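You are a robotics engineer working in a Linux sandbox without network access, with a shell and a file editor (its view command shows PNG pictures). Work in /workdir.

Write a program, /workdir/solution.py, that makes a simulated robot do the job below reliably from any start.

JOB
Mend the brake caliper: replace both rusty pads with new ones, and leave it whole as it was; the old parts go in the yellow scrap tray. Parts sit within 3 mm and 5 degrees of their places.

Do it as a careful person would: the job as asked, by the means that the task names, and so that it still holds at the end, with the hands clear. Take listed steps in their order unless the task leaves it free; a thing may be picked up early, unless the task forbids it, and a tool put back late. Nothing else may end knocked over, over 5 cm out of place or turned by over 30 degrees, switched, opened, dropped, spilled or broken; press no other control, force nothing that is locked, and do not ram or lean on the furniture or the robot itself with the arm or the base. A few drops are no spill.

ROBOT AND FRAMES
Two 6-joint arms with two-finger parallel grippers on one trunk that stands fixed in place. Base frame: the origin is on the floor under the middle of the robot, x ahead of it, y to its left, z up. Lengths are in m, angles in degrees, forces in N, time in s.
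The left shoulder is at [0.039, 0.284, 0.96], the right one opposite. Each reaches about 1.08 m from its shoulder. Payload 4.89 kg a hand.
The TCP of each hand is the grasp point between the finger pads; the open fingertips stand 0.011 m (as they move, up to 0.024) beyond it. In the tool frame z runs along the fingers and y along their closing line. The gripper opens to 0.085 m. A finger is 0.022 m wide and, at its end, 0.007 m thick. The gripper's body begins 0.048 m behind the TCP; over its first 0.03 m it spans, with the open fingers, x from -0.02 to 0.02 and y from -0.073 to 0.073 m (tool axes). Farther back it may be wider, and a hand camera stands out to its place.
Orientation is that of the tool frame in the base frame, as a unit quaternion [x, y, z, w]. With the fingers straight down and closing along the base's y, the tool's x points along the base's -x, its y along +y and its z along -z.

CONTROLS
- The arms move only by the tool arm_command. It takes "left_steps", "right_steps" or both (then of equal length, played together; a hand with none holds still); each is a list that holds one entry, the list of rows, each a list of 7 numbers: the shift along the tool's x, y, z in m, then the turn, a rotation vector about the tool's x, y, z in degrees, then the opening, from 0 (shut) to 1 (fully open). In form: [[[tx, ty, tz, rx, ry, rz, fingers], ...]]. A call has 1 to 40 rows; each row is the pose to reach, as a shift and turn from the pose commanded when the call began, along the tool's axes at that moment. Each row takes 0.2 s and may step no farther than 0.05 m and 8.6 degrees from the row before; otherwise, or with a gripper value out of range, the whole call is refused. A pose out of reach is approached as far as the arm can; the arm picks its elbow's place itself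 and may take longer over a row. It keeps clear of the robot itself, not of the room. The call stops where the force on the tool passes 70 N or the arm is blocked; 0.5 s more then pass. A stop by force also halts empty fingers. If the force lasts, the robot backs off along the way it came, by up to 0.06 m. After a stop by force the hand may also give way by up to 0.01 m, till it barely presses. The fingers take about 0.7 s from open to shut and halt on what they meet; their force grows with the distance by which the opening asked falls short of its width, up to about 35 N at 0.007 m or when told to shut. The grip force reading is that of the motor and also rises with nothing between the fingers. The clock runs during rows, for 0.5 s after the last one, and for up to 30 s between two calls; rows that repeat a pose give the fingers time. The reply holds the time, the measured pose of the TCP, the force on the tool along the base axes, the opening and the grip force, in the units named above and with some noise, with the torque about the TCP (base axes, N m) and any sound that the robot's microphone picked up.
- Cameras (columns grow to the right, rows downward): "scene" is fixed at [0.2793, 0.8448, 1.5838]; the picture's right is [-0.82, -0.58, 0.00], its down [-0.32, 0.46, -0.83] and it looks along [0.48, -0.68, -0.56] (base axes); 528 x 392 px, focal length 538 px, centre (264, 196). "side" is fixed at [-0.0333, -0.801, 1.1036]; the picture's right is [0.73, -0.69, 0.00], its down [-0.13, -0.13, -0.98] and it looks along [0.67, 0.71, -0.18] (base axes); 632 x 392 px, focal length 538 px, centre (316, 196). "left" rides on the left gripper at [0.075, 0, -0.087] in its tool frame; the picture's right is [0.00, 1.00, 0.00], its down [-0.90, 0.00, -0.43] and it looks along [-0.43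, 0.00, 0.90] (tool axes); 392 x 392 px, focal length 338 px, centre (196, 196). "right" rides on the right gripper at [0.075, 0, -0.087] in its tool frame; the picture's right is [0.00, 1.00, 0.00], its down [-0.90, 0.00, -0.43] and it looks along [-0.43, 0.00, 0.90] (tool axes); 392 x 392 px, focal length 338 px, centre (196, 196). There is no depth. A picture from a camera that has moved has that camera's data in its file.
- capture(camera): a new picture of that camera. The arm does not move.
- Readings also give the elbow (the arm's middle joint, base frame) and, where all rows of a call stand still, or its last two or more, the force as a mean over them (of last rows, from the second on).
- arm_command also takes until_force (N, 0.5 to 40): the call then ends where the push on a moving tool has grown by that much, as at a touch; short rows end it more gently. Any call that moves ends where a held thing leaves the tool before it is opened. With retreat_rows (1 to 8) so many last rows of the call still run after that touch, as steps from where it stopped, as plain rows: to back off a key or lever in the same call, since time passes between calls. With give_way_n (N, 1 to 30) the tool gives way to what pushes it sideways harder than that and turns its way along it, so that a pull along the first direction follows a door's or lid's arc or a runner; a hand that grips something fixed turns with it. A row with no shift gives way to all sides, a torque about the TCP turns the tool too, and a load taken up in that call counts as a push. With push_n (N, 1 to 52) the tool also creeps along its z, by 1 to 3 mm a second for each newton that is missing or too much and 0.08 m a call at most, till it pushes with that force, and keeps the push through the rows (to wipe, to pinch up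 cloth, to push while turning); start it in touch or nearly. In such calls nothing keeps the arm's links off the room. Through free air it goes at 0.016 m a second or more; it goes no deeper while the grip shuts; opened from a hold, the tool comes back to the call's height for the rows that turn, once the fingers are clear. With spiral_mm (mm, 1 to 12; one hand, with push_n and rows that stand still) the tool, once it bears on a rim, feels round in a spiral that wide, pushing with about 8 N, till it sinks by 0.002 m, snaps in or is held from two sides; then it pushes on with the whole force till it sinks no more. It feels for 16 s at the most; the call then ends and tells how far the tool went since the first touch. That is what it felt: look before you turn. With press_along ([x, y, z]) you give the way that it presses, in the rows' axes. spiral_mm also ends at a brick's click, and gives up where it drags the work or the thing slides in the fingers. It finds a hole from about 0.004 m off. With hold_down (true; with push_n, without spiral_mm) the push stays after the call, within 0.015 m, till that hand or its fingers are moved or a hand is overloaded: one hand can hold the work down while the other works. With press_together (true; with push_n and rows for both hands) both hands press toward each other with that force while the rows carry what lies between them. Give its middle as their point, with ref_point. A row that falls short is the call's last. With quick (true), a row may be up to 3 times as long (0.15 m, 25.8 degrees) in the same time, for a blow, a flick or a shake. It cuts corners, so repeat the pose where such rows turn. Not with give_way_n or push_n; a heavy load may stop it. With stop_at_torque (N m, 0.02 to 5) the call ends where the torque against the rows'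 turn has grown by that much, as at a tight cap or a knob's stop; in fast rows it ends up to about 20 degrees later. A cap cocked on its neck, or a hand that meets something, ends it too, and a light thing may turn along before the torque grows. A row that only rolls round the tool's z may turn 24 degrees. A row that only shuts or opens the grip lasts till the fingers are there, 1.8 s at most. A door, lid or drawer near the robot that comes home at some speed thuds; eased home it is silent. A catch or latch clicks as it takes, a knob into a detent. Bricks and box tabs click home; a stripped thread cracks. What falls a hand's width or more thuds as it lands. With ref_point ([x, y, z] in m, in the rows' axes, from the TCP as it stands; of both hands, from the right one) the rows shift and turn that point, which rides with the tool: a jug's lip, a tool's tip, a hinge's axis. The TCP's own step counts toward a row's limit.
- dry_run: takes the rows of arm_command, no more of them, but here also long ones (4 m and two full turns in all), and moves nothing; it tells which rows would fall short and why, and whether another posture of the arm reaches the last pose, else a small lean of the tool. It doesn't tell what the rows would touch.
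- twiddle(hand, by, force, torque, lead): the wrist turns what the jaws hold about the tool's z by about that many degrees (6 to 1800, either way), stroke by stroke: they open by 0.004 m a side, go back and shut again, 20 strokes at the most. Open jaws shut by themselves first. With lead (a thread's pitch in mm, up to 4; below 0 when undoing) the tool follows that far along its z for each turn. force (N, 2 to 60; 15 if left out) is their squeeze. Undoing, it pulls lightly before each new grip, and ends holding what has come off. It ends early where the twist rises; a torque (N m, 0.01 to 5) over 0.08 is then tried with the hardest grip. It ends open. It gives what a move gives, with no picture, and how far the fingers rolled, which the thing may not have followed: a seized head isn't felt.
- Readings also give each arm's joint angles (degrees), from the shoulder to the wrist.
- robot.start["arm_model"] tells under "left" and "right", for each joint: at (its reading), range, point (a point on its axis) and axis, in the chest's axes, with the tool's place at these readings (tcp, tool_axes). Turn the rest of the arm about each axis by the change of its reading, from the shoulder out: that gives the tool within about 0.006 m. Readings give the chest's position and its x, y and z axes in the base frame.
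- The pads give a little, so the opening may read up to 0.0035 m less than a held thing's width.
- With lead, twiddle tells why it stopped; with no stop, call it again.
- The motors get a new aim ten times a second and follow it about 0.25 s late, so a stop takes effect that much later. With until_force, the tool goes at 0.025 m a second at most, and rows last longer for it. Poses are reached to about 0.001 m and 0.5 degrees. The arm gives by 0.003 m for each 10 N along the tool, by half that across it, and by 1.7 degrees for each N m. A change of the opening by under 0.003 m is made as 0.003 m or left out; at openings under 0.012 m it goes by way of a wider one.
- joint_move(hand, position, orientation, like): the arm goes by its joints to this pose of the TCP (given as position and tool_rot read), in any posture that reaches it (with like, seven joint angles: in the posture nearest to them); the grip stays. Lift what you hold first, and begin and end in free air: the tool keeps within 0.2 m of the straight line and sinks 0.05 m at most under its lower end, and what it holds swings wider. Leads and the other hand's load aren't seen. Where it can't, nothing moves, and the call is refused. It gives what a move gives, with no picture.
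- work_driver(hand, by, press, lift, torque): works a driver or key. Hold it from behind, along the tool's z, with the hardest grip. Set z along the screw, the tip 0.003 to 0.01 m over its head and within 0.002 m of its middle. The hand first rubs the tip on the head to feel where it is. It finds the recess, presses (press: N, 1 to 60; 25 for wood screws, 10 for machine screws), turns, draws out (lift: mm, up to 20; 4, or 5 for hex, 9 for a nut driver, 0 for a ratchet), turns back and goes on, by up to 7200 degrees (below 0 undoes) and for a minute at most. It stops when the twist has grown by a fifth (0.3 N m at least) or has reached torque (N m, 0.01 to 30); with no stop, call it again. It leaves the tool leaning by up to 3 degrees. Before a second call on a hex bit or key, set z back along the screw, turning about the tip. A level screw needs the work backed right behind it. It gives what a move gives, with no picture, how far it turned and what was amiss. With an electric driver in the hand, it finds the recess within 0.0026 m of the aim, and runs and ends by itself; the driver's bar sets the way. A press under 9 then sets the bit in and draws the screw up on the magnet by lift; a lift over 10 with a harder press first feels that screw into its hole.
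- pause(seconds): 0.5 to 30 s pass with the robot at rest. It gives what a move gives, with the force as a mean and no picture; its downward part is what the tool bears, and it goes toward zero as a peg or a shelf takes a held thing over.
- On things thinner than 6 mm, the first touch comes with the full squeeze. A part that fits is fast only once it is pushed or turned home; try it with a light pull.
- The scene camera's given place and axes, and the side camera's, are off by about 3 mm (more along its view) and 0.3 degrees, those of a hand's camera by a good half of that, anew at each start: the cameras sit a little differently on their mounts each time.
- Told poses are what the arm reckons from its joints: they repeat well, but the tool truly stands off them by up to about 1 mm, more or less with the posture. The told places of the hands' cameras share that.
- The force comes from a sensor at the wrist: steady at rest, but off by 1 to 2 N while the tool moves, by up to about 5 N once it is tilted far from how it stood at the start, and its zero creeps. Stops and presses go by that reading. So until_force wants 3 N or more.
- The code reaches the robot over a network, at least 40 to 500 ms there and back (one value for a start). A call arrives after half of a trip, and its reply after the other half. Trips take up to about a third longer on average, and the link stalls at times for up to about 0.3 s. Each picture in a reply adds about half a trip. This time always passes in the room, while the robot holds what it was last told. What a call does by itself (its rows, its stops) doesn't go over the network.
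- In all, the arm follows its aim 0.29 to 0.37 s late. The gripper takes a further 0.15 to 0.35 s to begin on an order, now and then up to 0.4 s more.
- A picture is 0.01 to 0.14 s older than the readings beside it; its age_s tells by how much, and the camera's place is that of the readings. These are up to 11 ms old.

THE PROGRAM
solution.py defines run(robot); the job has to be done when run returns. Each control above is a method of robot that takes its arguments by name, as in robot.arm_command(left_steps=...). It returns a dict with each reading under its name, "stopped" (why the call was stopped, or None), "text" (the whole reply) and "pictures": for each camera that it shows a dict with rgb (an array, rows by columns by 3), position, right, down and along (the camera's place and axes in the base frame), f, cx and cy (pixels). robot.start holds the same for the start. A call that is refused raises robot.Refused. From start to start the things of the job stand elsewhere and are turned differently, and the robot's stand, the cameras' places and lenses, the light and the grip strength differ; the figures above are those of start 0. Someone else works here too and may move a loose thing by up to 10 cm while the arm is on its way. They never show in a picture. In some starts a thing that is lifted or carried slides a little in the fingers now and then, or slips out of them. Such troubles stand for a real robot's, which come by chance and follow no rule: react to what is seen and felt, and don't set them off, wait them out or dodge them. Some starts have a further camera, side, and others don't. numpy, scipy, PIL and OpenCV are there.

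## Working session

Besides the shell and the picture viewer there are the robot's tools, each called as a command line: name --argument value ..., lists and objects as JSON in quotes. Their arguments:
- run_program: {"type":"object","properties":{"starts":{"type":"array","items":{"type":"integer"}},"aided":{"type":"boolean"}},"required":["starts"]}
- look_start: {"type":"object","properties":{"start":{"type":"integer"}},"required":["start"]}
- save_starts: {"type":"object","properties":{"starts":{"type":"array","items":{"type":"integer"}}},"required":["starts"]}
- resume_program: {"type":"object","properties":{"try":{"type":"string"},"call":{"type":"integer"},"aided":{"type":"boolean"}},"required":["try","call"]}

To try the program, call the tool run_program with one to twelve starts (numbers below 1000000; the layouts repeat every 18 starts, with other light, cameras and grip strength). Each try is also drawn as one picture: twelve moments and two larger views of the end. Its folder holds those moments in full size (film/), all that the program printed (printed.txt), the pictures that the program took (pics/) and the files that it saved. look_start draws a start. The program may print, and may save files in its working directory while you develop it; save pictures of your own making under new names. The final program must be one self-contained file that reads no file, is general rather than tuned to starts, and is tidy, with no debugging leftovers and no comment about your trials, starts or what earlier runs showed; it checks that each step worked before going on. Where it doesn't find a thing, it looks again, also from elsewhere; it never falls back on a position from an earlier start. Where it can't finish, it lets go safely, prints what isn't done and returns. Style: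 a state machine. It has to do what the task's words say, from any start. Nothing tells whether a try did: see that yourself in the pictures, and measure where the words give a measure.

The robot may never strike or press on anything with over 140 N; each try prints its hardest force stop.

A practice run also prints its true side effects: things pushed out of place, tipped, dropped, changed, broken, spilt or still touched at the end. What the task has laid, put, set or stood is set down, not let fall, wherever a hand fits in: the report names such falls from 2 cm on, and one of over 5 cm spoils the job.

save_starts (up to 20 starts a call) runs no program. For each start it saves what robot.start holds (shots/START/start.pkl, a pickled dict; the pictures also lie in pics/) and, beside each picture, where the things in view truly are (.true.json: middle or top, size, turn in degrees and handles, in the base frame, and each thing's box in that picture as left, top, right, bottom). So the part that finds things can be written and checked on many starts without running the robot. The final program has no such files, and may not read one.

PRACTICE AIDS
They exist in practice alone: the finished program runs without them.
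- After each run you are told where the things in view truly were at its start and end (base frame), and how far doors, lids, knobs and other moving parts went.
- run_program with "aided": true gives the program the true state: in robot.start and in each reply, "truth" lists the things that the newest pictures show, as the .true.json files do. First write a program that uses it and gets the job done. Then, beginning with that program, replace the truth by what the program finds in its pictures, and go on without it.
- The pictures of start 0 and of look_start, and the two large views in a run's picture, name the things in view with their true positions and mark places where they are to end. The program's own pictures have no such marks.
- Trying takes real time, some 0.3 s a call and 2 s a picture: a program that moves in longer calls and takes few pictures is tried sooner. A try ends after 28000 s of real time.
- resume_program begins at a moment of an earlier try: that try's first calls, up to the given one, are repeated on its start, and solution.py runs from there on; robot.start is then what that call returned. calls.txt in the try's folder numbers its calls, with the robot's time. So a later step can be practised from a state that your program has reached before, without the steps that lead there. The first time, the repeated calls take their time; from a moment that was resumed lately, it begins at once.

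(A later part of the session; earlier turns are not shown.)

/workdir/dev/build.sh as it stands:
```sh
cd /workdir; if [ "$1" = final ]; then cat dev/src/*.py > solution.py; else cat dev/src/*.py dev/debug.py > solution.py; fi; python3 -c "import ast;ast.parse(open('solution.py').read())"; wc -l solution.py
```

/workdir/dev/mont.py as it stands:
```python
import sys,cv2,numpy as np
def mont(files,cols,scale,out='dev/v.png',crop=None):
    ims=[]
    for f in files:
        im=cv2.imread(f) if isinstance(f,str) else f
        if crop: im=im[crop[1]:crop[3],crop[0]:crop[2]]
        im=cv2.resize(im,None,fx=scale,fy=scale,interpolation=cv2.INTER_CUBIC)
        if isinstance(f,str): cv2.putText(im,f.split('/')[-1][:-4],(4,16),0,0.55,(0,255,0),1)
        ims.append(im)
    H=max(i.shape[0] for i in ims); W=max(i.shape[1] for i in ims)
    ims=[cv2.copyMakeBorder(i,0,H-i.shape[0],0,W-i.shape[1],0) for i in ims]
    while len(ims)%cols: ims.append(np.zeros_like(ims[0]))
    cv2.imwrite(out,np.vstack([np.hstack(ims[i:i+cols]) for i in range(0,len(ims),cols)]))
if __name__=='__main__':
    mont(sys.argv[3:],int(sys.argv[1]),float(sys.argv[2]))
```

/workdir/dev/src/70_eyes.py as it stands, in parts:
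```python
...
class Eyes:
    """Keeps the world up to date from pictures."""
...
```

```bash
cd /workdir && cat dev/src/70_eyes.py dev/src/80_job.py dev/debug.py
```

```text
# ---------------------------------------------------------------- measuring and finding things

class Eyes:
    """Keeps the world up to date from pictures."""

    def __init__(self, world, hands):
        self.world, self.hands = world, hands

    def around(self, *without):
        return [thing for thing in self.world.things(*without) if thing.host not in self.hands]

    def look(self, hand):
        view = hand.look()
        view.robot += [Body(fingers(other.gap), other.pose) for other in self.hands if other is not hand]
        for load in self.world.riders(hand):
            load.seen = self.measure_in_hand(load, hand, view)
            view.robot.append(load.at(load.pose))
        return view

    def best_fit(self, solids, poses, views, others, freedom, reaches, anchor=np.eye(4)):
        """(quality, pose) of the best fit from several first guesses."""
        results = [(0.0, None)]
        for pose in poses:
            body, support = fit(Body(solids, pose), views, others, freedom, pose @ anchor, reaches)
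            shown, pixels = presence(body, views, others)
            outlined = support if any(solid.exact for solid in solids) else 0.8
            results.append((shown * outlined * min(1, pixels / 60), body.pose))
            if results[-1][0] > 0.7:
                break
        return max(results, key=lambda result: result[0])

    def measure(self, thing, views, freedom, reaches=(14, 7, 3, 2), needed=0.35):
        """Measure a thing anew. False if it isn't about where it was."""
        quality, pose = self.best_fit(thing.solids, [thing.pose], views, self.around(thing), freedom, reaches)
        if quality > needed:
            thing.put(pose, thing.host)
        return quality > needed

    def measure_in_hand(self, part, hand, view):
        """A held part can only slide and swing between the fingers."""
        if isinstance(part, Pin):
            guesses = [part.pose @ shift(x, 0, z) for x, z in ((0, 0), (0, -4), (4, 0), (-4, 0))]
            quality, pose = self.best_fit(PIN[:1], guesses, [view], [], (1, 0.3, 1.5, 0, 0.5, 0), (10, 5, 2))
        else:
            pivot = shift(z=75)
            guesses = [part.pose @ shift(z=-down) @ pivot @ turn(Y, swing) @ inverse(pivot)
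                       for swing in (0, -12, 12, -25, 25, -45, 45) for down in (0, 7)]
            quality, pose = self.best_fit(part.solids, guesses, [view], self.around(), (4, 0.7, 5, 1, 8, 1),
                                          (16, 8, 4, 2), pivot)
        if quality > 0.3:
            part.put(pose, hand)
        return quality > 0.3

    def measure_point(self, pin, view):
        """Find how far a held pin dips from where its point ends against the red caliper."""
        dips = np.arange(-25, 25.1, 0.2)
        across = np.array([(100.5, y, 0) for y in (-0.4, 0.4, -5, 5)]) * MM
        pixels = view.project(np.array([apply(pin.pose @ turn(Y, dip), across) for dip in dips]))
        red = view.sample(view.map("red"), pixels) * view.covers(pixels)[..., :1]
        beside = red[:, 2:].max(1)
        shaft = np.minimum(beside, 1 - red[:, :2].mean(1))
        steps = np.convolve(shaft, np.r_[np.ones(20) / 20, 0, np.zeros(20)] - np.r_[np.zeros(21), np.ones(20) / 20], "same")
        best = (steps - np.abs(dips) / 100).argmax()
        if steps[best] > 0.4:
            pin.put(pin.pose @ turn(Y, dips[best]), pin.host)
        return steps[best] > 0.4

    def locate(self, thing, views):
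        """Search the table for a standing thing, together with the parts that sit in it."""
        solids, others = self.world.assembly(thing), self.around(thing, *self.world.riders(thing))
        yaws = heading(thing.pose[:, 0]) + np.arange(-60, 61, 6) if thing.known else np.arange(0, 360, 8)
        guesses = Evidence(views, others).candidates(Body(solids, self.world.table.pose), yaws, 4)
        freedom, reaches = (10, 10, 1, 0, 0, 10), (6, 4, 2)
        quality, pose = self.best_fit(solids, [pose for _, pose in guesses], views, others, freedom, reaches)
        if thing.known:
            there, same = self.best_fit(solids, [thing.pose], views, others, freedom, reaches)
            if there > max(0.25, quality - 0.08):
                quality, pose = there, same
        if quality > 0.25:
            thing.put(pose)
        return quality > 0.25

    def seek(self, part, views):
        """Search for a part in the seats that it fits, in the tray and on the table."""
        world, others = self.world, self.around(part)
        if isinstance(part, Pin):
            places = [(world.rest, world.free(world.rest, REST_SEATS), (4, 1, 0.5, 0, 0, 1)),
                      (world.caliper, [seat @ shift(-out) for seat in world.free(world.caliper, PIN_SEATS)
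                                       for out in range(0, 90, 8)], (4, 0.5, 0.5, 0, 0, 0))]
            stances = [PIN_LYING]
        else:
            places = [(host, world.free(host, seats), (2, 1, 1, 0.5, 3, 1))
                      for host, seats in ((world.rack, RACK_SEATS), (world.caliper, PAD_SEATS))]
            stances = part.stances
        evidence = Evidence(views, others)
        lying = [pose for stance in stances for _, pose in
                 evidence.candidates(Body(part.solids, world.table.pose @ shift(z=1) @ stance), np.arange(0, 360, 12), 4)]
        results = [(*self.best_fit(part.solids, poses, views, others, freedom, (5, 3, 2)), host)
                   for host, poses, freedom in places + [(None, lying, (6, 6, 6, 4, 4, 4))]]
        quality, pose, host = max(results, key=lambda result: result[0])
        if quality > 0.25:
            part.put(pose, world.tray if host is None and world.in_tray(pose @ part.middle) else host)
        return quality > 0.25


# ---------------------------------------------------------------- the job

STANDING = (4, 4, 2, 0.4, 0.4, 3)


class Setback(Exception):
    """A step didn't work out. The job looks again and goes on from what it then sees."""


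class Job:
    def __init__(self, robot):
        readings = dict(robot.start)
        self.robot, self.world = robot, World()
        self.hands = [Hand(robot, readings, name) for name in HANDS]
        self.planner, self.eyes = Planner(self.world, self.hands), Eyes(self.world, self.hands)
        self.holder = None
        self.setbacks = 0
        self.unpinned = False

    # ---- the state machine

    def run(self):
        state = self.survey
        while state:
            try:
                state = state()
            except (Setback, self.robot.Refused) as setback:
                print(f"{state.__name__}: {setback}")
                self.setbacks += 1
                state = self.survey if self.setbacks < 3 else None

    def next_state(self):
        """The step that is due, judged by where the parts are."""
        world = self.world
        pads_to_change = any(p.host is not world.tray for p in world.old_pads) or not all(map(world.seated, world.new_pads))
        if pads_to_change and any(pin.host in (world.caliper, *self.hands) for pin in world.pins):
            return self.draw_pin
        if any(pad.host is not world.tray for pad in world.old_pads):
            return self.scrap_pad
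        if pads_to_change:
            return self.fit_pad
        if not all(map(world.seated, world.pins)):
            return self.push_pin
        return self.finish

    def survey(self):
        world, views = self.world, []
        self.let_go_of_caliper()
        for hand in self.hands:
            if not world.riders(hand):
                for swing, tilt in ((0, 15), (50, 28)):
                    place = hand.base + (0.52, -0.22 * hand.side, 0.13)
                    self.travel(hand, upright(place, -swing * hand.side) @ turn(Y, -tilt) @ FINGERS_DOWN, WIDEST, alone=False)
                    views.append(self.eyes.look(hand))
        for thing in world.fixtures:
            if not self.eyes.locate(thing, views) and thing in (world.caliper, world.tray, world.rack):
                raise Setback(f"the {thing.name} isn't to be seen")
        for part in world.parts:
            if not part.known and not self.eyes.seek(part, views):
                raise Setback(f"a {part.name} isn't to be seen")
        return self.next_state()

    def draw_pin(self):
        world, planner = self.world, self.planner
        pin = self.held(world.pins)
        if not pin:
            pin = next(pin for pin in world.pins if pin.host is world.caliper)
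            hand, grip, way, _ = self.choose(pin, pin_grips(), planner.drawing(pin.pose), planner.berths(pin))
            self.take(hand, pin, grip, way, hold_caliper=True)
            for pose in way.poses[1:]:
                if self.move(hand, pose @ grip, step=5, settle=0, until_force=40):
                    raise Setback("the pin doesn't come out")
        hand = pin.host
        way = self.bring(hand, pin, lambda: planner.berths(pin))
        self.move(hand, raised(way.poses[0], -3) @ inverse(pin.offset), step=4, until_force=3)
        self.release(hand, pin, way.poses[0] if way.host else world.dropped(pin), way.host)
        self.sight(hand, pin)
        return self.next_state()

    def scrap_pad(self):
        world, planner = self.world, self.planner
        self.let_go_of_caliper()
        pad = self.held(world.old_pads)
        if not pad:
            pad = next(pad for pad in world.old_pads[::-1] if pad.host is not world.tray)
            hand, grip, way, _ = self.choose(pad, pad_grips(), [lifts(pad.pose, 75, pad.host)], planner.scrap_places(pad))
            self.take(hand, pad, grip, way)
            if self.move(hand, raised(hand.pose, 75), step=5, settle=0, until_force=15):
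                raise Setback("the pad doesn't come out")
        hand = pad.host
        way = self.bring(hand, pad, lambda: planner.scrap_places(pad))
        low, steep, _ = way.poses
        self.move(hand, steep @ inverse(pad.offset), step=5, settle=0, until_force=5)
        self.move(hand, low @ inverse(pad.offset), step=4, until_force=25)
        self.release(hand, pad, world.laid(pad, steep), world.tray)
        self.sight(hand, pad)
        return self.next_state()

    def fit_pad(self):
        world, planner = self.world, self.planner
        self.let_go_of_caliper()

        def seats():
            return [lifts(seat, 75, world.caliper, k / 2) for k, seat in enumerate(world.free(world.caliper, PAD_SEATS))]

        pad = self.held(world.new_pads)
        if not pad:
            pad = next(pad for pad in world.new_pads if not world.seated(pad))
            hand, grip, way, _ = self.choose(pad, pad_grips(), [lifts(pad.pose, 35, pad.host)], seats())
            self.take(hand, pad, grip, way)
            if self.move(hand, raised(hand.pose, 35), step=5, settle=0, until_force=15):
                raise Setback("the pad doesn't come out")
        hand = pad.host
        seat = self.bring(hand, pad, seats).poses[0]
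        self.move(hand, raised(seat, 66) @ inverse(pad.offset), step=8)
        self.move(hand, raised(seat, -5) @ inverse(pad.offset), step=4, until_force=7)
        if pad.place[2] - seat[2, 3] > 4 * MM:
            self.move(hand, moved(hand.pose, Z * (seat[2, 3] + 0.075 - pad.place[2])), step=8)
            raise Setback("the pad catches on its way in")
        self.release(hand, pad, seat, world.caliper)
        self.sight(hand, pad)
        return self.next_state()

    def push_pin(self):
        world, planner = self.world, self.planner

        def seats():
            return [way for seat in world.free(world.caliper, PIN_SEATS) for way in planner.drawing(seat)]

        pin = self.held(world.pins)
        if not pin:
            pin = next(pin for pin in world.pins if not world.seated(pin))
            sources = rolled(lifts(pin.pose, 30, pin.host), (0, -12, 12))
            hand, grip, way, target = self.choose(pin, pin_grips(), sources, seats())
            self.travel(hand, backed(target.poses[0] @ grip, 45), WIDEST)
            self.hold_caliper(hand, target.poses @ grip)
            self.take(hand, pin, grip, way)
            self.move(hand, raised(hand.pose, 30), step=8, settle=0)
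        hand = pin.host
        way = self.bring(hand, pin, seats, (1, 1, 0.6, 0, 0, 0.3))
        seat = way.poses[0]
        self.move(hand, seat @ shift(-100) @ inverse(pin.offset), step=8)
        self.move(hand, seat @ shift(-52) @ inverse(pin.offset), step=4, settle=0, until_force=7)
        self.move(hand, seat @ shift(14) @ inverse(pin.offset), step=4, settle=0, until_force=35)
        self.release(hand, pin, seat, world.caliper)
        self.sight(hand, pin)
        return self.next_state()

    def finish(self):
        self.let_go_of_caliper()
        for hand in self.hands:
            self.travel(hand, hand.home, WIDEST, alone=False)
        print("Both pads are changed.")

    # ---- steps that the states share

    def held(self, parts):
        return next((part for part in parts if part.host in self.hands), None)

    def choose(self, part, grips, sources, targets):
        choice = self.planner.transfer(part, grips, sources, targets)
        if not choice:
            raise Setback(f"no hand can take the {part.name} to its place")
        return choice

    def move(self, hand, *waypoints, **options):
        """Move a hand and notice if its load slips out. Tells why the robot stopped, if it did."""
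        stopped = hand.move(*waypoints, **options)
        for load in self.world.riders(hand):
            if hand.gap < 3:
                load.lose()
                raise Setback(f"the {load.name} slipped out of the fingers")
        return stopped

    def travel(self, hand, goal, opening=None, alone=True):
        """Go through free air, feeling for obstacles on the last stretch if it is low."""
        other = self.planner.other(hand)
        if alone and other is not self.holder and not self.world.riders(other) and apart(other.pose, other.home)[0] > 30:
            self.travel(other, other.home, WIDEST, alone=False)
        path = self.planner.path(hand, goal, hand.gap if opening is None else opening)
        if not path:
            raise Setback("no clear path")
        near = goal if goal[2, 3] > self.world.table.place[2] + 0.14 else route([goal, path[-2]], 35, 90)[0]
        step = 25 if self.world.riders(hand) else 45
        if (self.move(hand, *path[:-1], near, step=step, opening=opening)
                or apart(near, goal)[0] > 3 and self.move(hand, goal, step=5, until_force=10)):
            self.move(hand, raised(hand.pose, 30))
            raise Setback("the arm met something on its way")

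    def sight(self, hand, part):
        """Measure a resting part, and the thing that it rests in, from close by."""
        view, host = self.eyes.look(hand), part.host
        if host is self.world.caliper and not self.eyes.measure(host, [view], STANDING):
            raise Setback(f"the {host.name} isn't where it was")
        if not self.eyes.measure(part, [view], part.play(self.world), needed=0.25):
            part.lose()
            raise Setback(f"the {part.name} isn't where it should be")

    def take(self, hand, part, grip, way, hold_caliper=False):
        """Go to a part, measure it and grip it."""
        aim = inverse(part.pose) @ way.poses[0] @ grip
        self.travel(hand, backed(part.pose @ aim), part.opening)
        if hold_caliper:
            self.hold_caliper(hand, way.poses @ grip)
        self.sight(hand, part)
        tool = part.pose @ aim
        stopped = self.move(hand, tool @ shift(z=-14), tool, step=5, settle=1, until_force=8)
        if not stopped:
            self.move(hand, opening=0)
        if stopped or abs(hand.gap - part.width) > 4:
            self.move(hand, opening=part.opening, settle=1)
            self.move(hand, backed(hand.pose))
            raise Setback(f"the fingers missed the {part.name}")
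        part.host, part.offset = hand, inverse(grip)

    def bring(self, hand, part, targets, freedom=STANDING):
        """Carry a part till it hovers, measured in the fingers, before a place that is measured too."""
        for tried in range(4):
            ways = targets()
            for way in ways:
                distance, angle = apart(way.poses[-1], part.pose)
                way.cost += tried and min(3, distance / 30 + angle / 10)
            _, way = self.planner.best_way(hand, part, inverse(part.offset), ways, needed=-1.5)
            if not way:
                raise Setback(f"the {part.name} can't be put in place as it is held")
            distance, angle = apart(way.poses[-1], part.pose)
            if tried and distance < 8 and angle < 5:
                return way
            self.travel(hand, way.poses[-1] @ inverse(part.offset))
            view = self.eyes.look(hand)
            if way.host and not self.eyes.measure(way.host, [view], freedom, needed=0.25):
                raise Setback(f"the {way.host.name} isn't where it was")
            if isinstance(part, Pin) and way.host is self.world.caliper:
                self.eyes.measure_point(part, view)
        raise Setback(f"the {part.name} doesn't come to rest before its place")

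    def release(self, hand, part, pose, host):
        part.put(pose, host)
        self.move(hand, opening=part.opening, settle=1)
        self.move(hand, hand.pose @ shift(z=-14), backed(hand.pose, 36), step=12)

    def hold_caliper(self, worker, tools):
        """Press the caliper down with the other hand, clear of a worker that has it in view and will go through `tools`."""
        hand, tools = self.planner.other(worker), [*tools, worker.pose]
        if self.holder is hand and self.planner.strain(
                worker, tools, Pin.opening, self.world.things(), self.planner.arm_balls(hand, hand.pose, 0)) < np.inf:
            return
        self.let_go_of_caliper()
        self.watch_caliper(worker)
        tool = self.planner.hold(hand, worker, tools, Pin.opening)
        if tool is None:
            raise Setback("the other hand can't reach the caliper")
        tool = inverse(self.world.caliper.pose) @ tool
        self.travel(hand, raised(self.world.caliper.pose @ tool, 45), 0, alone=False)
        self.watch_caliper(worker)
        tool = self.world.caliper.pose @ tool
        self.holder = hand
        self.move(hand, raised(tool, 18), step=12, settle=0)
        if not self.move(hand, raised(tool, -8), step=4, until_force=5) or apart(hand.pose, tool)[0] > 7:
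            raise Setback("the holding hand missed the caliper")
        self.move(hand, settle=10, push_n=30, hold_down=True, press_along=[float(v) for v in -hand.pose[2, :3]])
        self.watch_caliper(worker)

    def watch_caliper(self, hand):
        if not self.eyes.measure(self.world.caliper, [self.eyes.look(hand)], STANDING):
            raise Setback("the caliper isn't where it was")

    def let_go_of_caliper(self):
        hand, self.holder = self.holder, None
        if hand:
            self.move(hand, raised(hand.pose, 65), step=12)


def run(robot):
    Job(robot).run()


# ======== development only
import pickle, time as _time, traceback
np.set_printoptions(precision=1, suppress=True, linewidth=220)
_S = dict(truth=None, job=None, n=0)
_NAMES = {"caliper": "red caliper", "tray": "yellow scrap tray", "pin": "pad pin", "rusty pad": "rusty pad", "new pad": "new blue pad", "leaflet": "brake pad leaflet"}
def _err(th, pose=None):
    pose = th.pose if pose is None else pose
    T = [t for t in _S["truth"] or [] if t["name"] == _NAMES.get(th.name) and "centre" in t]
    if not T or pose is None: return ""
    c = apply(pose, np.array({"caliper": (0, 0, 44.5), "tray": (0, 0, 14), "pin": (46, 0, 0), "rusty pad": (1.5, 0, 41), "new pad": (5, 0, 41), "leaflet": (0, 0, 133)}[th.name]) * MM)
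    t = min(T, key=lambda t: np.linalg.norm(t["centre"] - c))
    return f"err {pose[:3, :3].T @ (c - t['centre']) / MM} yaw {heading(pose[:, 0]):.1f}/{(t['yaw'] + 270) % 360 - 180:.0f} tilt {angle_between(pose[:3, 2], Z):.1f}/{t.get('tilt')}"
class _Spy:
    def __init__(s, r): s.r, s.start, s.Refused = r, r.start, r.Refused
    def __getattr__(s, k):
        def f(**kw):
            o = getattr(s.r, k)(**kw); _S["n"] += 1
            if o.get("truth"): _S["truth"] = o["truth"]
            if k == "arm_command":
                h = "left" if "left_steps" in kw else "right"; opt = {a: b for a, b in kw.items() if "steps" not in a and a != "press_along"}
                if opt or o["stopped"] or "short" in o["text"]:
                    print(f"  #{_S['n']} {o['time_s']:.0f}s {h[0]} {opt} F{np.array(o[h + '_wrist_force'])} gap {o[h + '_finger_gap'] * 1e3:.1f} {str(o['stopped'] or '')[:70]}" + (o["text"][:300] if "short" in o["text"] else ""))
            return o
        return f
def _wrap(cls, name, after):
    old = getattr(cls, name)
    def new(self, *a, **k):
        r = old(self, *a, **k); after(self, r, *a, **k); return r
    new.__name__ = name; setattr(cls, name, new)
def _bf(self, r, solids, poses, views, others, *a, **k): _S["q"], _S["pose"], _S["views"], _S["others"], _S["solids"] = r[0], r[1], views, others, solids
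_wrap(Eyes, "best_fit", _bf)
def _keep(tag):
    L = _S.setdefault("log", [])
    L.append((_S["n"], tag, _S["q"], _S["pose"], [(s.colour, s.points, s.exact) for s in _S["solids"]],
              [(v.rgb.clip(0, 255).astype(np.uint8), v.pose, [([(s.colour, s.points, s.exact) for s in b.solids], b.pose) for b in v.robot]) for v in _S["views"]],
              [(o.name, o.pose) for o in _S["others"]]))
def _m(self, r, th, *a, **k):
    print(f" #{_S['n']} see {th.name} q{_S['q']:.2f} {'' if r else 'FAILED '}{_err(th, _S['pose'])}" + (f" in {th.host.name} {th.offset[:3, 3] / MM} {rotation_vector(th.offset)}" if th.host is not None and th.known else "")); _keep(th.name)
for _n in ("measure", "locate", "seek"): _wrap(Eyes, _n, _m)
def _mh(self, r, th, hand, view):
    g = inverse(th.offset) @ shift(z=24.2)
    print(f" #{_S['n']} hand {th.name} q{_S['q']:.2f} {'' if r else 'FAILED '}tip {g[:3, 3] / MM} t{np.degrees(np.arccos(-g[2, 2])):.1f} {_err(th)}"); _keep("hand " + th.name)
_wrap(Eyes, "measure_in_hand", _mh)
_wrap(Eyes, "measure_point", lambda self, r, th, v: print(f"   point {r} t{np.degrees(np.arccos(-th.offset[2, 2])):.1f} {_err(th)}"))
def _ch(self, r, part, *a):
    g = r[1] @ shift(z=24.2); print(f" plan {part.name} {r[0].name} tip {g[:3, 3] / MM} t{np.degrees(np.arccos(-g[2, 2])):.0f} cost {r[2].cost:.1f} {r[3].cost:.1f}")
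_wrap(Job, "choose", _ch)
_wrap(Job, "next_state", lambda self, r: print(f"== #{_S['n']} {r.__name__}"))
_rel = Job.release
def _release(self, hand, part, pose, host):
    print(f"   release at {(inverse(pose) @ part.pose)[:3, 3] / MM}"); _rel(self, hand, part, pose, host)
Job.release = _release
_run = run
def run(robot):
    t0 = _time.process_time()
    try: _run(_Spy(robot))
    except Exception: traceback.print_exc(); print(traceback.format_exc())
    print("cpu", round(_time.process_time() - t0)); pickle.dump(_S.get("log", []), open("log.pkl", "wb"))
```

```bash
cd /workdir && cat >> dev/debug.py <<'EOF'
_mp = Eyes.measure_point
def _mp2(self, pin, view):
    keep = pin.offset.copy(); r = _mp(self, pin, view); pin.offset = keep; return r
Eyes.measure_point = _mp2
EOF
bash dev/build.sh
```

```text
1368 solution.py
```

run_program --starts '[0]' --aided true

```text
start 0: the program ran to its end; ended at 320 s after 151 calls; force stops 0; side effects: none; picture: runs/008_start0/film.png
truly, at the start (base frame, m): red caliper middle [0.899, -0.057, 0.784], turned -68.0 degrees; new blue pad middle [0.842, 0.19, 0.787], turned -90.0 degrees; new blue pad middle [0.778, 0.19, 0.787], turned 90.0 degrees; pad pin middle [0.883, -0.036, 0.82], turned -68.0 degrees; pad pin middle [0.902, -0.084, 0.82], turned -68.0 degrees; rusty pad middle [0.92, -0.049, 0.807], turned -68.0 degrees; rusty pad middle [0.878, -0.066, 0.807], turned 112.0 degrees; scrap top [0.703, -0.03, 0.744], turned -90.0 degrees; yellow scrap tray middle [0.703, -0.03, 0.754], turned -90.0 degrees
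truly, at the end (base frame, m): red caliper middle [0.905, -0.056, 0.784], turned -68.0 degrees; new blue pad middle [0.923, -0.049, 0.807], turned -68.0 degrees; new blue pad middle [0.887, -0.064, 0.807], turned 112.0 degrees; pad pin middle [0.889, -0.035, 0.82], turned -68.0 degrees; pad pin middle [0.908, -0.083, 0.82], turned -68.0 degrees; rusty pad middle [0.703, 0.016, 0.748], turned 180.0 degrees; rusty pad middle [0.702, -0.078, 0.748], turned 0.0 degrees; scrap top [0.703, -0.03, 0.744], turned -90.0 degrees; yellow scrap tray middle [0.703, -0.03, 0.754], turned -90.0 degrees; brake pad leaflet middle [1.144, 0.035, 0.873], turned -90.0 degrees
pped in row 7 (left hand): the force on the tool changed by as much
  #111 243s l {'push_n': 30, 'hold_down': True} F[-9.3  4.7 30.1] gap 0.0 
 #112 see caliper q0.84 err [ 0.4 -1.5  0.2] yaw 21.2/22 tilt 0.4/0
  #114 250s r {'until_force': 10} F[-1.4  0.5  0.4] gap 28.4 
 #115 see pin q0.73 err [ 1.6 -1.3 -0.1] yaw -0.4/0 tilt 0.1/90 in pin rest [-37.2 -20.3  20.5] [ 0.   0.  -0.1]
  #116 253s r {'until_force': 8} F[-1.4  1.3  0.3] gap 28.4 
 #120 hand pin q0.65 tip [-2.6 -0.1 -7.3] t30.0 err [ 2.1 -0.6 -0.4] yaw 21.0/21 tilt 0.4/90
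 #120 see caliper q0.53 err [ 0.5 -1.8  0.3] yaw 21.2/22 tilt 0.4/0
   point True t10.8 err [ 4.4 -0.6 14.1] yaw 21.1/21 tilt 19.2/90
  #122 264s r {'until_force': 7} F[-3.3  0.1 -0.7] gap 13.6 
  #123 268s r {'until_force': 35} F[-28.3 -12.1   2.9] gap 13.6 
   release at [ 6.1 -0.6 -0.8]
 #126 see caliper q0.84 err [ 0.5 -1.3  0.4] yaw 21.8/22 tilt 0.3/0
 #126 see pin q0.55 err [ 1.1 -1.  -0.1] yaw 21.8/22 tilt 0.3/90 in caliper [-52.4 -26.   80. ] [-0. -0. -0.]
== #126 push_pin
 plan pin right tip [-2.5  0.  -7. ] t30 cost 0.0 0.0
 #129 see caliper q0.80 err [ 0.3 -1.3  0.6] yaw 21.9/22 tilt 0.3/0
 #131 see caliper q0.79 err [ 0.2 -1.2  0.6] yaw 21.9/22 tilt 0.3/0
  #133 284s l {'until_force': 5} F[-0.5 -0.4 -0.8] gap 0.0 stopped in row 7 (left hand): the force on the tool changed by as much
  #134 287s l {'push_n': 30, 'hold_down': True} F[-6.4  1.1 29.8] gap 0.0 
 #135 see caliper q0.82 err [ 0.5 -1.2  0.4] yaw 22.0/22 tilt 0.2/0
  #137 293s r {'until_force': 10} F[-1.6  0.4  0.3] gap 28.0 
 #138 see pin q0.74 err [ 1.5 -0.7 -0.9] yaw -0.0/0 tilt 0.1/91 in pin rest [-36.4  20.1  20.6] [-0.   0.   0.2]
  #139 296s r {'until_force': 8} F[-2.   0.7  0.3] gap 28.0 
  #143 305s r {'until_force': 10} F[-1.3  0.   0.2] gap 13.6 
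 #144 hand pin q0.72 tip [-2.5  0.  -6.9] t30.0 err [ 1.2 -1.2 -1. ] yaw 22.3/22 tilt 0.2/91
 #144 see caliper q0.49 err [ 0.6 -1.4  0.5] yaw 22.0/22 tilt 0.2/0
   point True t28.2 err [ 1.2 -1.2  0.4] yaw 22.2/22 tilt 2.0/91
  #146 310s r {'until_force': 7} F[-4.  -0.1 -0.1] gap 13.6 
  #147 314s r {'until_force': 35} F[-2.2  1.4 -0.7] gap 13.6 stopped in row 17 (right hand): the force on the tool changed by as mu
   release at [4.6 0.3 0. ]
 #150 see caliper q0.81 err [ 0.3 -1.5  0.6] yaw 22.0/22 tilt 0.2/0
 #150 see pin q0.64 err [ 0.7 -1.   0.1] yaw 22.0/22 tilt 0.2/90 in caliper [-52.4  26.   80. ] [-0. -0.  0.]
== #150 finish
finish: no clear path
survey: no clear path
survey: no clear path
cpu 16
```

```bash
cd /workdir && cat runs/008_start0/printed.txt | cut -c1-200 | head -130
```

```text
 #8 see caliper q0.78 err [ 1.7 -3.2  0.7] yaw 21.4/22 tilt 0.0/0
 #8 see tray q0.51 err [-2.8 -0.6 -1.4] yaw 179.9/0 tilt 0.0/0
 #8 see pad rack q0.86 
 #8 see leaflet q0.65 
 #8 see pin rest q0.96 
== #8 draw_pin
 plan pin right tip [-2.5  0.  -7. ] t30 cost 0.0 0.0
  #11 23s r {'until_force': 10} F[-1.2  0.6  0.6] gap 27.6 
 #12 see caliper q0.79 err [ 0.9 -1.8  0.2] yaw 21.2/22 tilt 0.2/0
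  #14 32s l {'until_force': 10} F[-0.6 -0.1 -0.8] gap 0.0 
 #15 see caliper q0.83 err [ 0.9 -1.9  0.2] yaw 21.2/22 tilt 0.2/0
  #17 36s l {'until_force': 5} F[-0.5 -0.1 -0.8] gap 0.0 stopped in row 7 (left hand): the force on the tool changed by as much
  #18 39s l {'push_n': 30, 'hold_down': True} F[-6.1  1.8 29.6] gap 0.0 
 #19 see caliper q0.84 err [ 1.  -1.6  0. ] yaw 21.3/22 tilt 0.2/0
 #20 see caliper q0.87 err [ 1.  -1.6  0. ] yaw 21.2/22 tilt 0.3/0
 #20 see pin q0.69 err [ 1.5 -1.3 -0.4] yaw 21.2/22 tilt 0.3/90 in caliper [-52.4 -26.1  80. ] [-0.  0. -0.]
  #21 43s r {'until_force': 8} F[-2.3  0.5  0.4] gap 27.6 
  #23 48s r {'until_force': 40} F[-1.2  0.9 -0.5] gap 14.0 
  #24 51s r {'until_force': 40} F[-1.3  0.6  0.1] gap 14.0 
 #26 hand pin q0.57 tip [-6.4  0.  -6.4] t30.0 err [ 6.3 -0.4 -1.4] yaw -0.4/0 tilt 0.3/89
 #26 see pin rest q0.94 
  #27 60s r {'until_force': 3} F[-1.6  0.2  0.5] gap 14.0 stopped in row 21 (right hand): the force on the tool changed by as mu
   release at [ 0.5  0.9 -1.2]
 #30 see pin q0.79 err [ 1.5 -1.4  0.1] yaw -0.4/0 tilt 0.0/90 in pin rest [-37.3 -20.3  20.7] [-0.   0.  -0.1]
== #30 draw_pin
 plan pin right tip [-2.5  0.  -7. ] t30 cost 0.0 0.0
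 #33 see caliper q0.85 err [ 0.6 -1.7  0.4] yaw 21.5/22 tilt 0.2/0
 #35 see caliper q0.84 err [ 0.5 -1.8  0.4] yaw 21.5/22 tilt 0.1/0
  #37 76s l {'until_force': 5} F[-0.5 -0.5 -0.9] gap 0.0 stopped in row 7 (left hand): the force on the tool changed by as much
  #38 79s l {'push_n': 30, 'hold_down': True} F[-8.9  1.6 30.4] gap 0.0 
 #39 see caliper q0.82 err [ 0.8 -1.9  0.5] yaw 21.5/22 tilt 0.1/0
 #40 see caliper q0.79 err [ 0.8 -2.   0.6] yaw 21.4/22 tilt 0.1/0
 #40 see pin q0.69 err [ 1.4 -1.4  0.1] yaw 21.4/22 tilt 0.1/90 in caliper [-52.7  26.   80. ] [ 0.  0. -0.]
  #41 82s r {'until_force': 8} F[-2.3  0.5  0.4] gap 28.4 
  #43 87s r {'until_force': 40} F[-1.7  0.4  0. ] gap 14.0 
  #44 90s r {'until_force': 40} F[-1.1  0.9  0.3] gap 14.0 
 #46 hand pin q0.58 tip [-6.3 -0.  -6. ] t30.0 err [ 5.2 -0.6 -1.1] yaw -0.3/0 tilt 0.2/89
 #46 see pin rest q0.96 
  #47 99s r {'until_force': 3} F[-1.1  0.5  2. ] gap 14.0 
   release at [ 0.1 -0.1 -1.6]
 #50 see pin q0.73 err [ 1.3 -0.8 -0.8] yaw -0.0/0 tilt 0.1/91 in pin rest [-36.7  20.   20.8] [0.  0.  0.2]
== #50 scrap_pad
 plan rusty pad right tip [ 4.1  0.  69.9] t28 cost 0.0 0.4
 #54 see caliper q0.76 err [-0.2 -1.4  0.1] yaw 21.3/22 tilt 0.2/0
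 #54 see rusty pad q0.63 err [ 0.4 -0.6 -0.6] yaw 21.3/-158 tilt 0.3/0 in caliper [-23.5  -0.   25.8] [-0.1 -0.1 -0.1]
  #55 118s r {'until_force': 8} F[-1.6  0.3  0.4] gap 38.4 
  #57 123s r {'until_force': 15} F[-2.   0.9 -2. ] gap 24.0 
  #59 131s r {'until_force': 10} F[-1.8 -0.2 -1.5] gap 24.0 
 #60 hand rusty pad q0.91 tip [ 4.6 -0.1 69.4] t27.4 err [-0.1  0.8 -0.5] yaw -90.6/90 tilt 74.5/75
 #60 see tray q0.96 err [-0.3 -0.2 -0.9] yaw 180.0/0 tilt 0.2/0
  #61 135s r {'until_force': 5} F[-2.1 -0.4  0.1] gap 24.0 
  #62 136s r {'until_force': 25} F[-2.1 -0.5  0.5] gap 24.0 
   release at [ 5.6 -0.6  0.4]
 #65 see rusty pad q0.85 err [ 0.8  0.9 -0.3] yaw -108.6/90 tilt 89.3/90 in tray [0.3 6.9 9.1] [-68.9  68.9  69.4]
== #65 scrap_pad
 plan rusty pad right tip [-4.1  0.  69.9] t28 cost 0.0 0.4
 #67 see caliper q0.85 err [-0.3 -1.1  0.1] yaw 21.4/22 tilt 0.2/0
 #67 see rusty pad q0.68 err [-0.1  0.9 -0.3] yaw -158.5/22 tilt 0.2/0 in caliper [24.2  0.  26.1] [  -0.5    0.1 -179.9]
  #68 148s r {'until_force': 8} F[-2.3  0.1  0.2] gap 38.4 
  #70 154s r {'until_force': 15} F[-1.8  0.9 -2. ] gap 24.0 
  #72 162s r {'until_force': 10} F[-2.6 -0.2 -2. ] gap 24.0 
 #73 hand rusty pad q0.83 tip [-4.3  0.3 70.8] t25.7 err [-0.6 -0.2 -0.5] yaw 89.7/-90 tilt 72.6/73
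 #73 see tray q0.88 err [-0.5  1.5 -0.5] yaw 180.0/0 tilt 0.2/0
  #74 166s r {'until_force': 5} F[-1.9 -0.5 -1.3] gap 24.0 
  #75 168s r {'until_force': 25} F[-2.5 -1.1  0.8] gap 24.0 
   release at [-0.5  0.5  0.4]
 #78 see rusty pad q0.64 err [-0.7  0.   0.1] yaw -95.6/-90 tilt 90.1/90 in tray [  0.5 -88.5   6.6] [-69.6 -69.4 -69.1]
== #78 fit_pad
 plan new pad right tip [-5.   0.  72.1] t42 cost 0.0 0.0
 #80 see new pad q0.95 err [-1.4  0.7 -0.1] yaw 179.8/0 tilt 0.2/0 in pad rack [35.8  0.2  5.5] [  0.2   0.  179.8]
  #81 179s r {'until_force': 8} F[-2.4  1.1  0.6] gap 38.4 
  #83 183s r {'until_force': 15} F[-1.6  1.1 -2.2] gap 24.0 
 #85 hand new pad q0.80 tip [-5.6 -0.1 71.7] t41.9 err [-0.5  0.3  0.2] yaw -158.6/22 tilt 0.3/0
 #85 see caliper q0.74 err [-0.3 -1.2  0.3] yaw 21.3/22 tilt 0.2/0
  #87 194s r {'until_force': 7} F[-2.5  1.5  0.6] gap 24.0 stopped in row 20 (right hand): the force on the tool changed by as mu
   release at [-0.6 -0.1  0.9]
 #90 see caliper q0.82 err [-0.2 -1.1 -0.1] yaw 21.3/22 tilt 0.3/0
 #90 see new pad q0.87 err [-1.1  1.4 -0.5] yaw -158.5/22 tilt 0.9/0 in caliper [23.9  0.  26. ] [  -1.7   -0.1 -179.9]
== #90 fit_pad
 plan new pad right tip [ 4.1  0.  69.9] t28 cost 0.0 0.0
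  #92 203s r {'until_force': 10} F[-1.1  1.2  0.1] gap 38.4 
 #93 see new pad q0.96 err [ 1.4 -0.7 -0.5] yaw -0.3/-180 tilt 0.1/0 in pad rack [-38.2   0.3   5.1] [-0.   0.1 -0.3]
  #94 206s r {'until_force': 8} F[-1.3  0.5  0. ] gap 38.4 
  #96 210s r {'until_force': 15} F[-1.3  0.9 -2.8] gap 24.0 
 #98 hand new pad q0.93 tip [ 4.4 -0.2 69.7] t27.3 err [ 1.  -0.9 -0.7] yaw 21.2/-158 tilt 0.7/0
 #98 see caliper q0.89 err [ 0.  -1.5  0.4] yaw 21.4/22 tilt 0.4/0
  #100 221s r {'until_force': 7} F[-1.9  0.8  0.4] gap 24.0 stopped in row 20 (right hand): the force on the tool changed by as mu
   release at [ 0.6 -0.2  0.1]
 #103 see caliper q0.76 err [-0.3 -1.6  0.5] yaw 21.3/22 tilt 0.3/0
 #103 see new pad q0.79 err [ 1.  -1.2 -0.4] yaw 21.2/-159 tilt 0.0/0 in caliper [-23.6  -0.4  25.7] [ 0.1  0.3 -0.1]
== #103 push_pin
 plan pin right tip [-2.5  0.  -7. ] t30 cost 0.0 0.0
 #105 see caliper q0.85 err [ 0.3 -1.8  0.4] yaw 21.2/22 tilt 0.3/0
  #107 237s l {'until_force': 10} F[-0.1 -0.2 -0.8] gap 0.0 
 #108 see caliper q0.85 err [ 0.4 -1.8  0.4] yaw 21.1/22 tilt 0.3/0
  #110 241s l {'until_force': 5} F[-0.3  0.  -1.5] gap 0.0 stopped in row 7 (left hand): the force on the tool changed by as much
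  #111 243s l {'push_n': 30, 'hold_down': True} F[-9.3  4.7 30.1] gap 0.0 
 #112 see caliper q0.84 err [ 0.4 -1.5  0.2] yaw 21.2/22 tilt 0.4/0
  #114 250s r {'until_force': 10} F[-1.4  0.5  0.4] gap 28.4 
 #115 see pin q0.73 err [ 1.6 -1.3 -0.1] yaw -0.4/0 tilt 0.1/90 in pin rest [-37.2 -20.3  20.5] [ 0.   0.  -0.1]
  #116 253s r {'until_force': 8} F[-1.4  1.3  0.3] gap 28.4 
 #120 hand pin q0.65 tip [-2.6 -0.1 -7.3] t30.0 err [ 2.1 -0.6 -0.4] yaw 21.0/21 tilt 0.4/90
 #120 see caliper q0.53 err [ 0.5 -1.8  0.3] yaw 21.2/22 tilt 0.4/0
   point True t10.8 err [ 4.4 -0.6 14.1] yaw 21.1/21 tilt 19.2/90
  #122 264s r {'until_force': 7} F[-3.3  0.1 -0.7] gap 13.6 
  #123 268s r {'until_force': 35} F[-28.3 -12.1   2.9] gap 13.6 
   release at [ 6.1 -0.6 -0.8]
 #126 see caliper q0.84 err [ 0.5 -1.3  0.4] yaw 21.8/22 tilt 0.3/0
 #126 see pin q0.55 err [ 1.1 -1.  -0.1] yaw 21.8/22 tilt 0.3/90 in caliper [-52.4 -26.   80. ] [-0. -0. -0.]
== #126 push_pin
 plan pin right tip [-2.5  0.  -7. ] t30 cost 0.0 0.0
 #129 see caliper q0.80 err [ 0.3 -1.3  0.6] yaw 21.9/22 tilt 0.3/0
 #131 see caliper q0.79 err [ 0.2 -1.2  0.6] yaw 21.9/22 tilt 0.3/0
  #133 284s l {'until_force': 5} F[-0.5 -0.4 -0.8] gap 0.0 stopped in row 7 (left hand): the force on the tool changed by as much
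  #134 287s l {'push_n': 30, 'hold_down': True} F[-6.4  1.1 29.8] gap 0.0 
 #135 see caliper q0.82 err [ 0.5 -1.2  0.4] yaw 22.0/22 tilt 0.2/0
  #137 293s r {'until_force': 10} F[-1.6  0.4  0.3] gap 28.0 
 #138 see pin q0.74 err [ 1.5 -0.7 -0.9] yaw -0.0/0 tilt 0.1/91 in pin rest [-36.4  20.1  20.6] [-0.   0.   0.2]
  #139 296s r {'until_force': 8} F[-2.   0.7  0.3] gap 28.0 
  #143 305s r {'until_force': 10} F[-1.3  0.   0.2] gap 13.6 
 #144 hand pin q0.72 tip [-2.5  0.  -6.9] t30.0 err [ 1.2 -1.2 -1. ] yaw 22.3/22 tilt 0.2/91
 #144 see caliper q0.49 err [ 0.6 -1.4  0.5] yaw 22.0/22 tilt 0.2/0
   point True t28.2 err [ 1.2 -1.2  0.4] yaw 22.2/22 tilt 2.0/91
  #146 310s r {'until_force': 7} F[-4.  -0.1 -0.1] gap 13.6 
  #147 314s r {'until_force': 35} F[-2.2  1.4 -0.7] gap 13.6 stopped in row 17 (right hand): the force on the tool changed by as mu
   release at [4.6 0.3 0. ]
 #150 see caliper q0.81 err [ 0.3 -1.5  0.6] yaw 22.0/22 tilt 0.2/0
 #150 see pin q0.64 err [ 0.7 -1.   0.1] yaw 22.0/22 tilt 0.2/90 in caliper [-52.4  26.   80. ] [-0. -0.  0.]
== #150 finish
finish: no clear path
```

View /workdir/runs/008_start0/film.png

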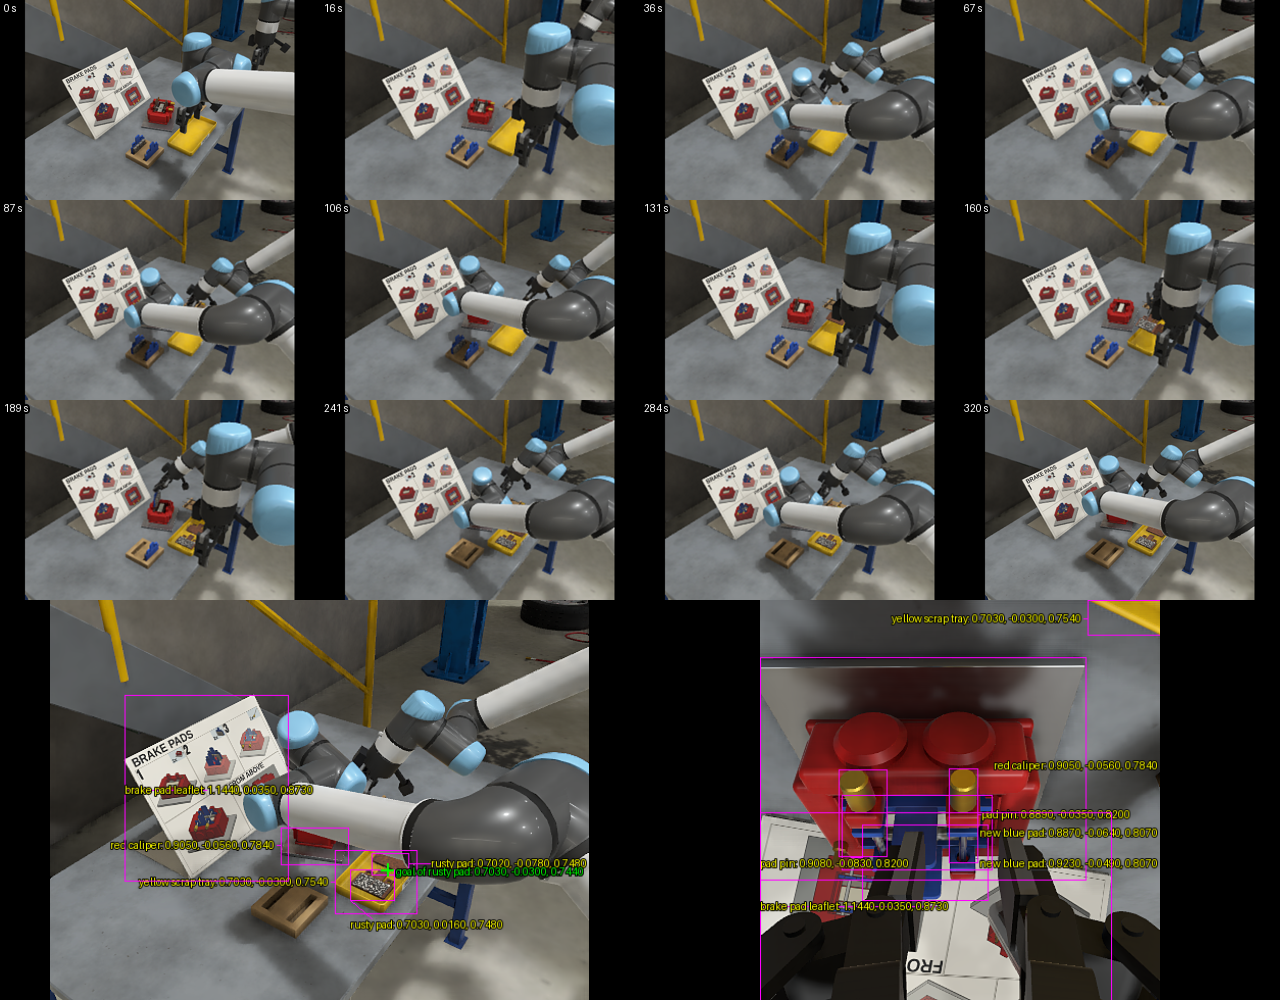

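```bash
cd /workdir && tail -5 runs/008_start0/calls.txt | cut -c1-400; ls runs/008_start0 runs/008_start0/pics | head -30; cat dev/common.py; cat dev/tplan.py
```

```text
147 314.1 s arm_command
148 315.4 s arm_command
149 317.7 s arm_command
150 317.8 s capture
151 320.3 s arm_command
runs/008_start0:
calls.txt
film
film.png
log.pkl
pics
printed.txt
solution.py

runs/008_start0/pics:
000_left.json
000_left.png
000_right.json
000_right.png
000_scene.json
000_scene.png
000_side.json
000_side.png
002_right.json
002_right.png
005_right.json
005_right.png
007_left.json
007_left.png
010_left.json
010_left.png
016_right.json
016_right.png
020_right.json
020_right.png
import glob,json,pickle,sys,time
sys.path.insert(0,'/workdir/dev')
from mont import mont
def loadsrc(*names):
    for f in sorted(glob.glob('/workdir/dev/src/*.py')):
        if not names or any(n in f for n in names): exec(compile(open(f).read(),f,'exec'),globals())
def loadpic(f):
    import cv2,numpy as np
    d=json.load(open(f[:-4]+'.json')); d={k:np.array(v) if isinstance(v,list) else v for k,v in d.items()}
    d['rgb']=cv2.imread(f)[:,:,::-1].copy(); return d
def draw(view,bodies,others=(),s=2,gamma=0.75,reach=3):
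    im=cv2.resize((255*(view.rgb[:,:,::-1]/255)**gamma).astype(np.uint8),None,fx=s,fy=s,interpolation=cv2.INTER_CUBIC)
    for b in bodies:
        P,N,I,O=outline(view,b,[o for o in list(bodies)+list(others) if o is not b])
        if not len(P): continue
        uv=view.project(apply(b.pose,P)); off,good=find_edges(view,uv,N,I,O,reach)
        for p,o,g in zip(uv,off,good):
            c=(0,255,0) if g and abs(o)<1.2 else (255,255,0) if g else (255,0,255)
            cv2.circle(im,(int(p[0]*s*16-8),int(p[1]*s*16-8)),14,c,-1,cv2.LINE_AA,4)
    return im
def wire(view,bodies,s=2,gamma=0.75,im=None,col=(0,255,0)):
    if im is None: im=cv2.resize((255*(view.rgb[:,:,::-1]/255)**gamma).astype(np.uint8),None,fx=s,fy=s,interpolation=cv2.INTER_CUBIC)
    for b in bodies:
        for so in b.solids:
            P=apply(b.pose,so.points)
            if apply(inverse(view.pose),P)[:,2].min()<0.01: continue
            h=cv2.convexHull((view.project(P)*s*16-8).astype(np.int32))
            cv2.polylines(im,[h],True,col,1,cv2.LINE_AA,4)
    return im
def truths(i,name):
    T={}
    for f in glob.glob(f'/workdir/shots/{i}/pics/*.true.json'):
        for t in json.load(open(f))['things']:
            if t['name']==name and 'centre' in t: T[tuple(t['centre'])]=t
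    return [T[k] for k in sorted(T)]
def fitdims(build,P,sig,reaches=(8,6,4,3,3,2,2),show=None,s=1.5,cols=3):
    """build(dict)->list of (view,[bodies fitted],[others])"""
    keys=list(P); x=np.array([P[k] for k in keys],float); x0=x.copy(); sg=np.array([sig(k) for k in keys])
    for reach in reaches:
        T=[]
        for v,Bs,Os in build(dict(zip(keys,x))):
            for b in Bs:
                Pn,N,I,O=outline(v,b,[o for o in Bs+Os if o is not b])
                if not len(Pn): T.append(None); continue
                uv=v.project(apply(b.pose,Pn)); off,good=find_edges(v,uv,N,I,O,reach)
                Pn,N,uv,off=Pn[good],N[good],uv[good],off[good]
                own=np.argmin([np.abs((Pn@q.planes[:,:3].T+q.planes[:,3]).max(1))+(0 if q.exact else 1) for q in b.solids],0)
                T.append((N,(uv*N).sum(1)+off,own))
        def res(x):
            out=[]; it=iter(T)
            for v,Bs,Os in build(dict(zip(keys,x))):
                for b in Bs:
                    t=next(it)
                    if t is None: continue
                    N,at,own=t; r=np.zeros(len(N))
                    for j in np.unique(own):
                        m=own==j; q=v.project(apply(b.pose,b.solids[j].points)); r[m]=(N[m]@q.T).max(1)-at[m]
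                    out.append(r)
            return np.concatenate(out)
        r=res(x); J=np.column_stack([(res(x+e*0.05)-res(x-e*0.05))/0.1 for e in np.eye(len(x))]); d=np.zeros(len(x))
        for _ in range(5):
            w=1/(1+((r+J@d)/max(0.5,reach/4))**2)**2
            d=-np.linalg.solve((J.T*w)@J+np.diag(1/sg**2),(J.T*w)@r+(x-x0)/sg**2)
        x+=d
    print(len(r),'median',np.median(np.abs(r))); R=dict(zip(keys,x)); print({k:round(float(v),2) for k,v in R.items()})
    L=build(R); mont([draw(v,Bs,Os,s=s) for v,Bs,Os in ([L[i] for i in show] if show else L)],cols,1)
    return R
def six(p,n): return np.array([p[n+c] for c in 'xyzabc'])
def sixp(n): return {n+c:0. for c in 'xyzabc'}
def cam0():
    return frame([0.075,0,-0.087],Rotation.from_matrix(np.column_stack([[0,1,0],[-0.9012,0,-0.4334],[-0.4334,0,0.9012]])).as_matrix())
def view0(f,gap=85):
    pc=loadpic(f); m=shift(-1.06,1.41,-2.96) if 'left' in f else shift(-0.77,-0.21,-0.91); tip=11 if gap>60 else 24
    F=[b for s in(-1,1) for b in (box('finger',(-12,12),(s*(gap/2-0.5),s*(gap/2+9)),(tip-40,tip+1),exact=False),box('finger',(-20,20),(s*(gap/2),s*70),(-60,tip-30),exact=False))]
    return View(pc,camera_pose(pc)@m,[Body(F,camera_pose(pc)@inverse(cam0()))])

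def surveyviews(d):
    V=[]
    for h in HANDS:
        fs=sorted(glob.glob(f'{d}/pics/*_{h}.png')); p0=loadpic(fs[0]); C=cam0()
        b,sup=fit(Body(fingers(85.2,True),np.eye(4)),[View(p0,C)],[],(2,2,2,.2,.2,.2),anchor=C,reaches=(12,6,3,2)); mount=inverse(b.pose)@C
        P=[loadpic(f) for f in fs[1:3]]; g=white_balance([p['rgb'] for p in P])
        for p in P:
            tool=camera_pose(p)@inverse(C); V.append(View(p,tool@mount,[Body(fingers(85.2),tool)],g)); V[-1].gains=g
    return V
def merged(bodies):
    return [Solid(s.colour,apply(b.pose,s.points)/MM,s.exact) for b in bodies for s in b.solids]
exec(open('dev/common.py').read()); loadsrc('10_','20_','30_','40_','45_','50_','60_')
np.set_printoptions(precision=2,suppress=True,linewidth=200)
class FH:
    def __init__(s,n): s.name=n; k=1 if n=='left' else -1; s.base=np.array([0.06,0.42*k,0.96]); s.home=upright((0.45,0.38*k,1.12),0)@FINGERS_DOWN; s.pose=s.home; s.gap=85
def layout(i):
    w=World(); c=truths(i,'red caliper')[0]; w.caliper.put(upright(c['centre'][:2]+[0.74],c['yaw']+90))
    r=np.mean([t['centre'] for t in truths(i,'new blue pad')],0); R=upright([r[0],r[1],0.74],90 if i in(4,13) else 0); w.rack.put(R)
    w.tray.put(R@shift(-107,-220) if i!=14 else upright([0.738,-0.098,0.74],0)); w.rest.put(R@shift(-1,-432))
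    t=truths(i,'brake pad leaflet'); w.leaflet.put(upright(t[0]['centre'][:2]+[0.74],t[0]['yaw']+90) if t else upright([w.caliper.place[0]+0.25,w.caliper.place[1]+0.1,0.74],-5))
    return w
def desc(pl):
    if pl is None: return 'NONE'
    h,g,s,t=pl; T=[s.poses[0]@g,t.poses[0]@g]
    return f"{h.name[0]} t{np.degrees(np.arccos(-g[2,2])):.0f} c{s.cost:.1f}/{t.cost:.1f} r{max(posture(h.base,p@g)[0] for p in s.poses+t.poses):.3f}"
if __name__=='__main__':
  for i in map(int,sys.argv[1:]) if sys.argv[1:] else range(18):
    w=layout(i); H=[FH(n) for n in HANDS]; P=Planner(w,H); t0=time.time(); L=[]
    for pin in w.pins:
        pl=P.transfer(pin,pin_grips(),P.drawing(pin.pose),P.berths(pin)); L.append(desc(pl))
        if pl:
            h,g,s,t=pl; T=[p@g for p in s.poses]; T.append(backed(T[0])); ho=P.hold(P.other(h),h,T,28)
            L[-1]+=f" d{(g@shift(z=24.2))[2,3]*1e3:.0f} hold "+('NONE' if ho is None else f"{(inverse(w.caliper.pose)@ho@shift(z=24))[:3,3].round(3)*1e3} t{np.degrees(np.arccos(-ho[2,2])):.0f}")
            pin.put(t.poses[0],t.host)
    for pad in w.old_pads[::-1]:
        pl=P.transfer(pad,pad_grips(),[lifts(pad.pose,75)],P.scrap_places(pad)); L.append(desc(pl))
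        if pl: pad.put(pl[3].poses[0],w.tray); pad.put(upright(pl[3].poses[1][:3,3],heading(pl[3].poses[1][:,2]))@turn(Y,90),w.tray)
    for pad in w.new_pads:
        pl=P.transfer(pad,pad_grips(),[lifts(pad.pose,40)],[lifts(s,75,w.caliper) for s in w.free(w.caliper,PAD_SEATS)]); L.append(desc(pl))
        if pl: pad.put(pl[3].poses[0],w.caliper)
    print(i,' | '.join(L),f'{time.time()-t0:.0f}s',flush=True)
```

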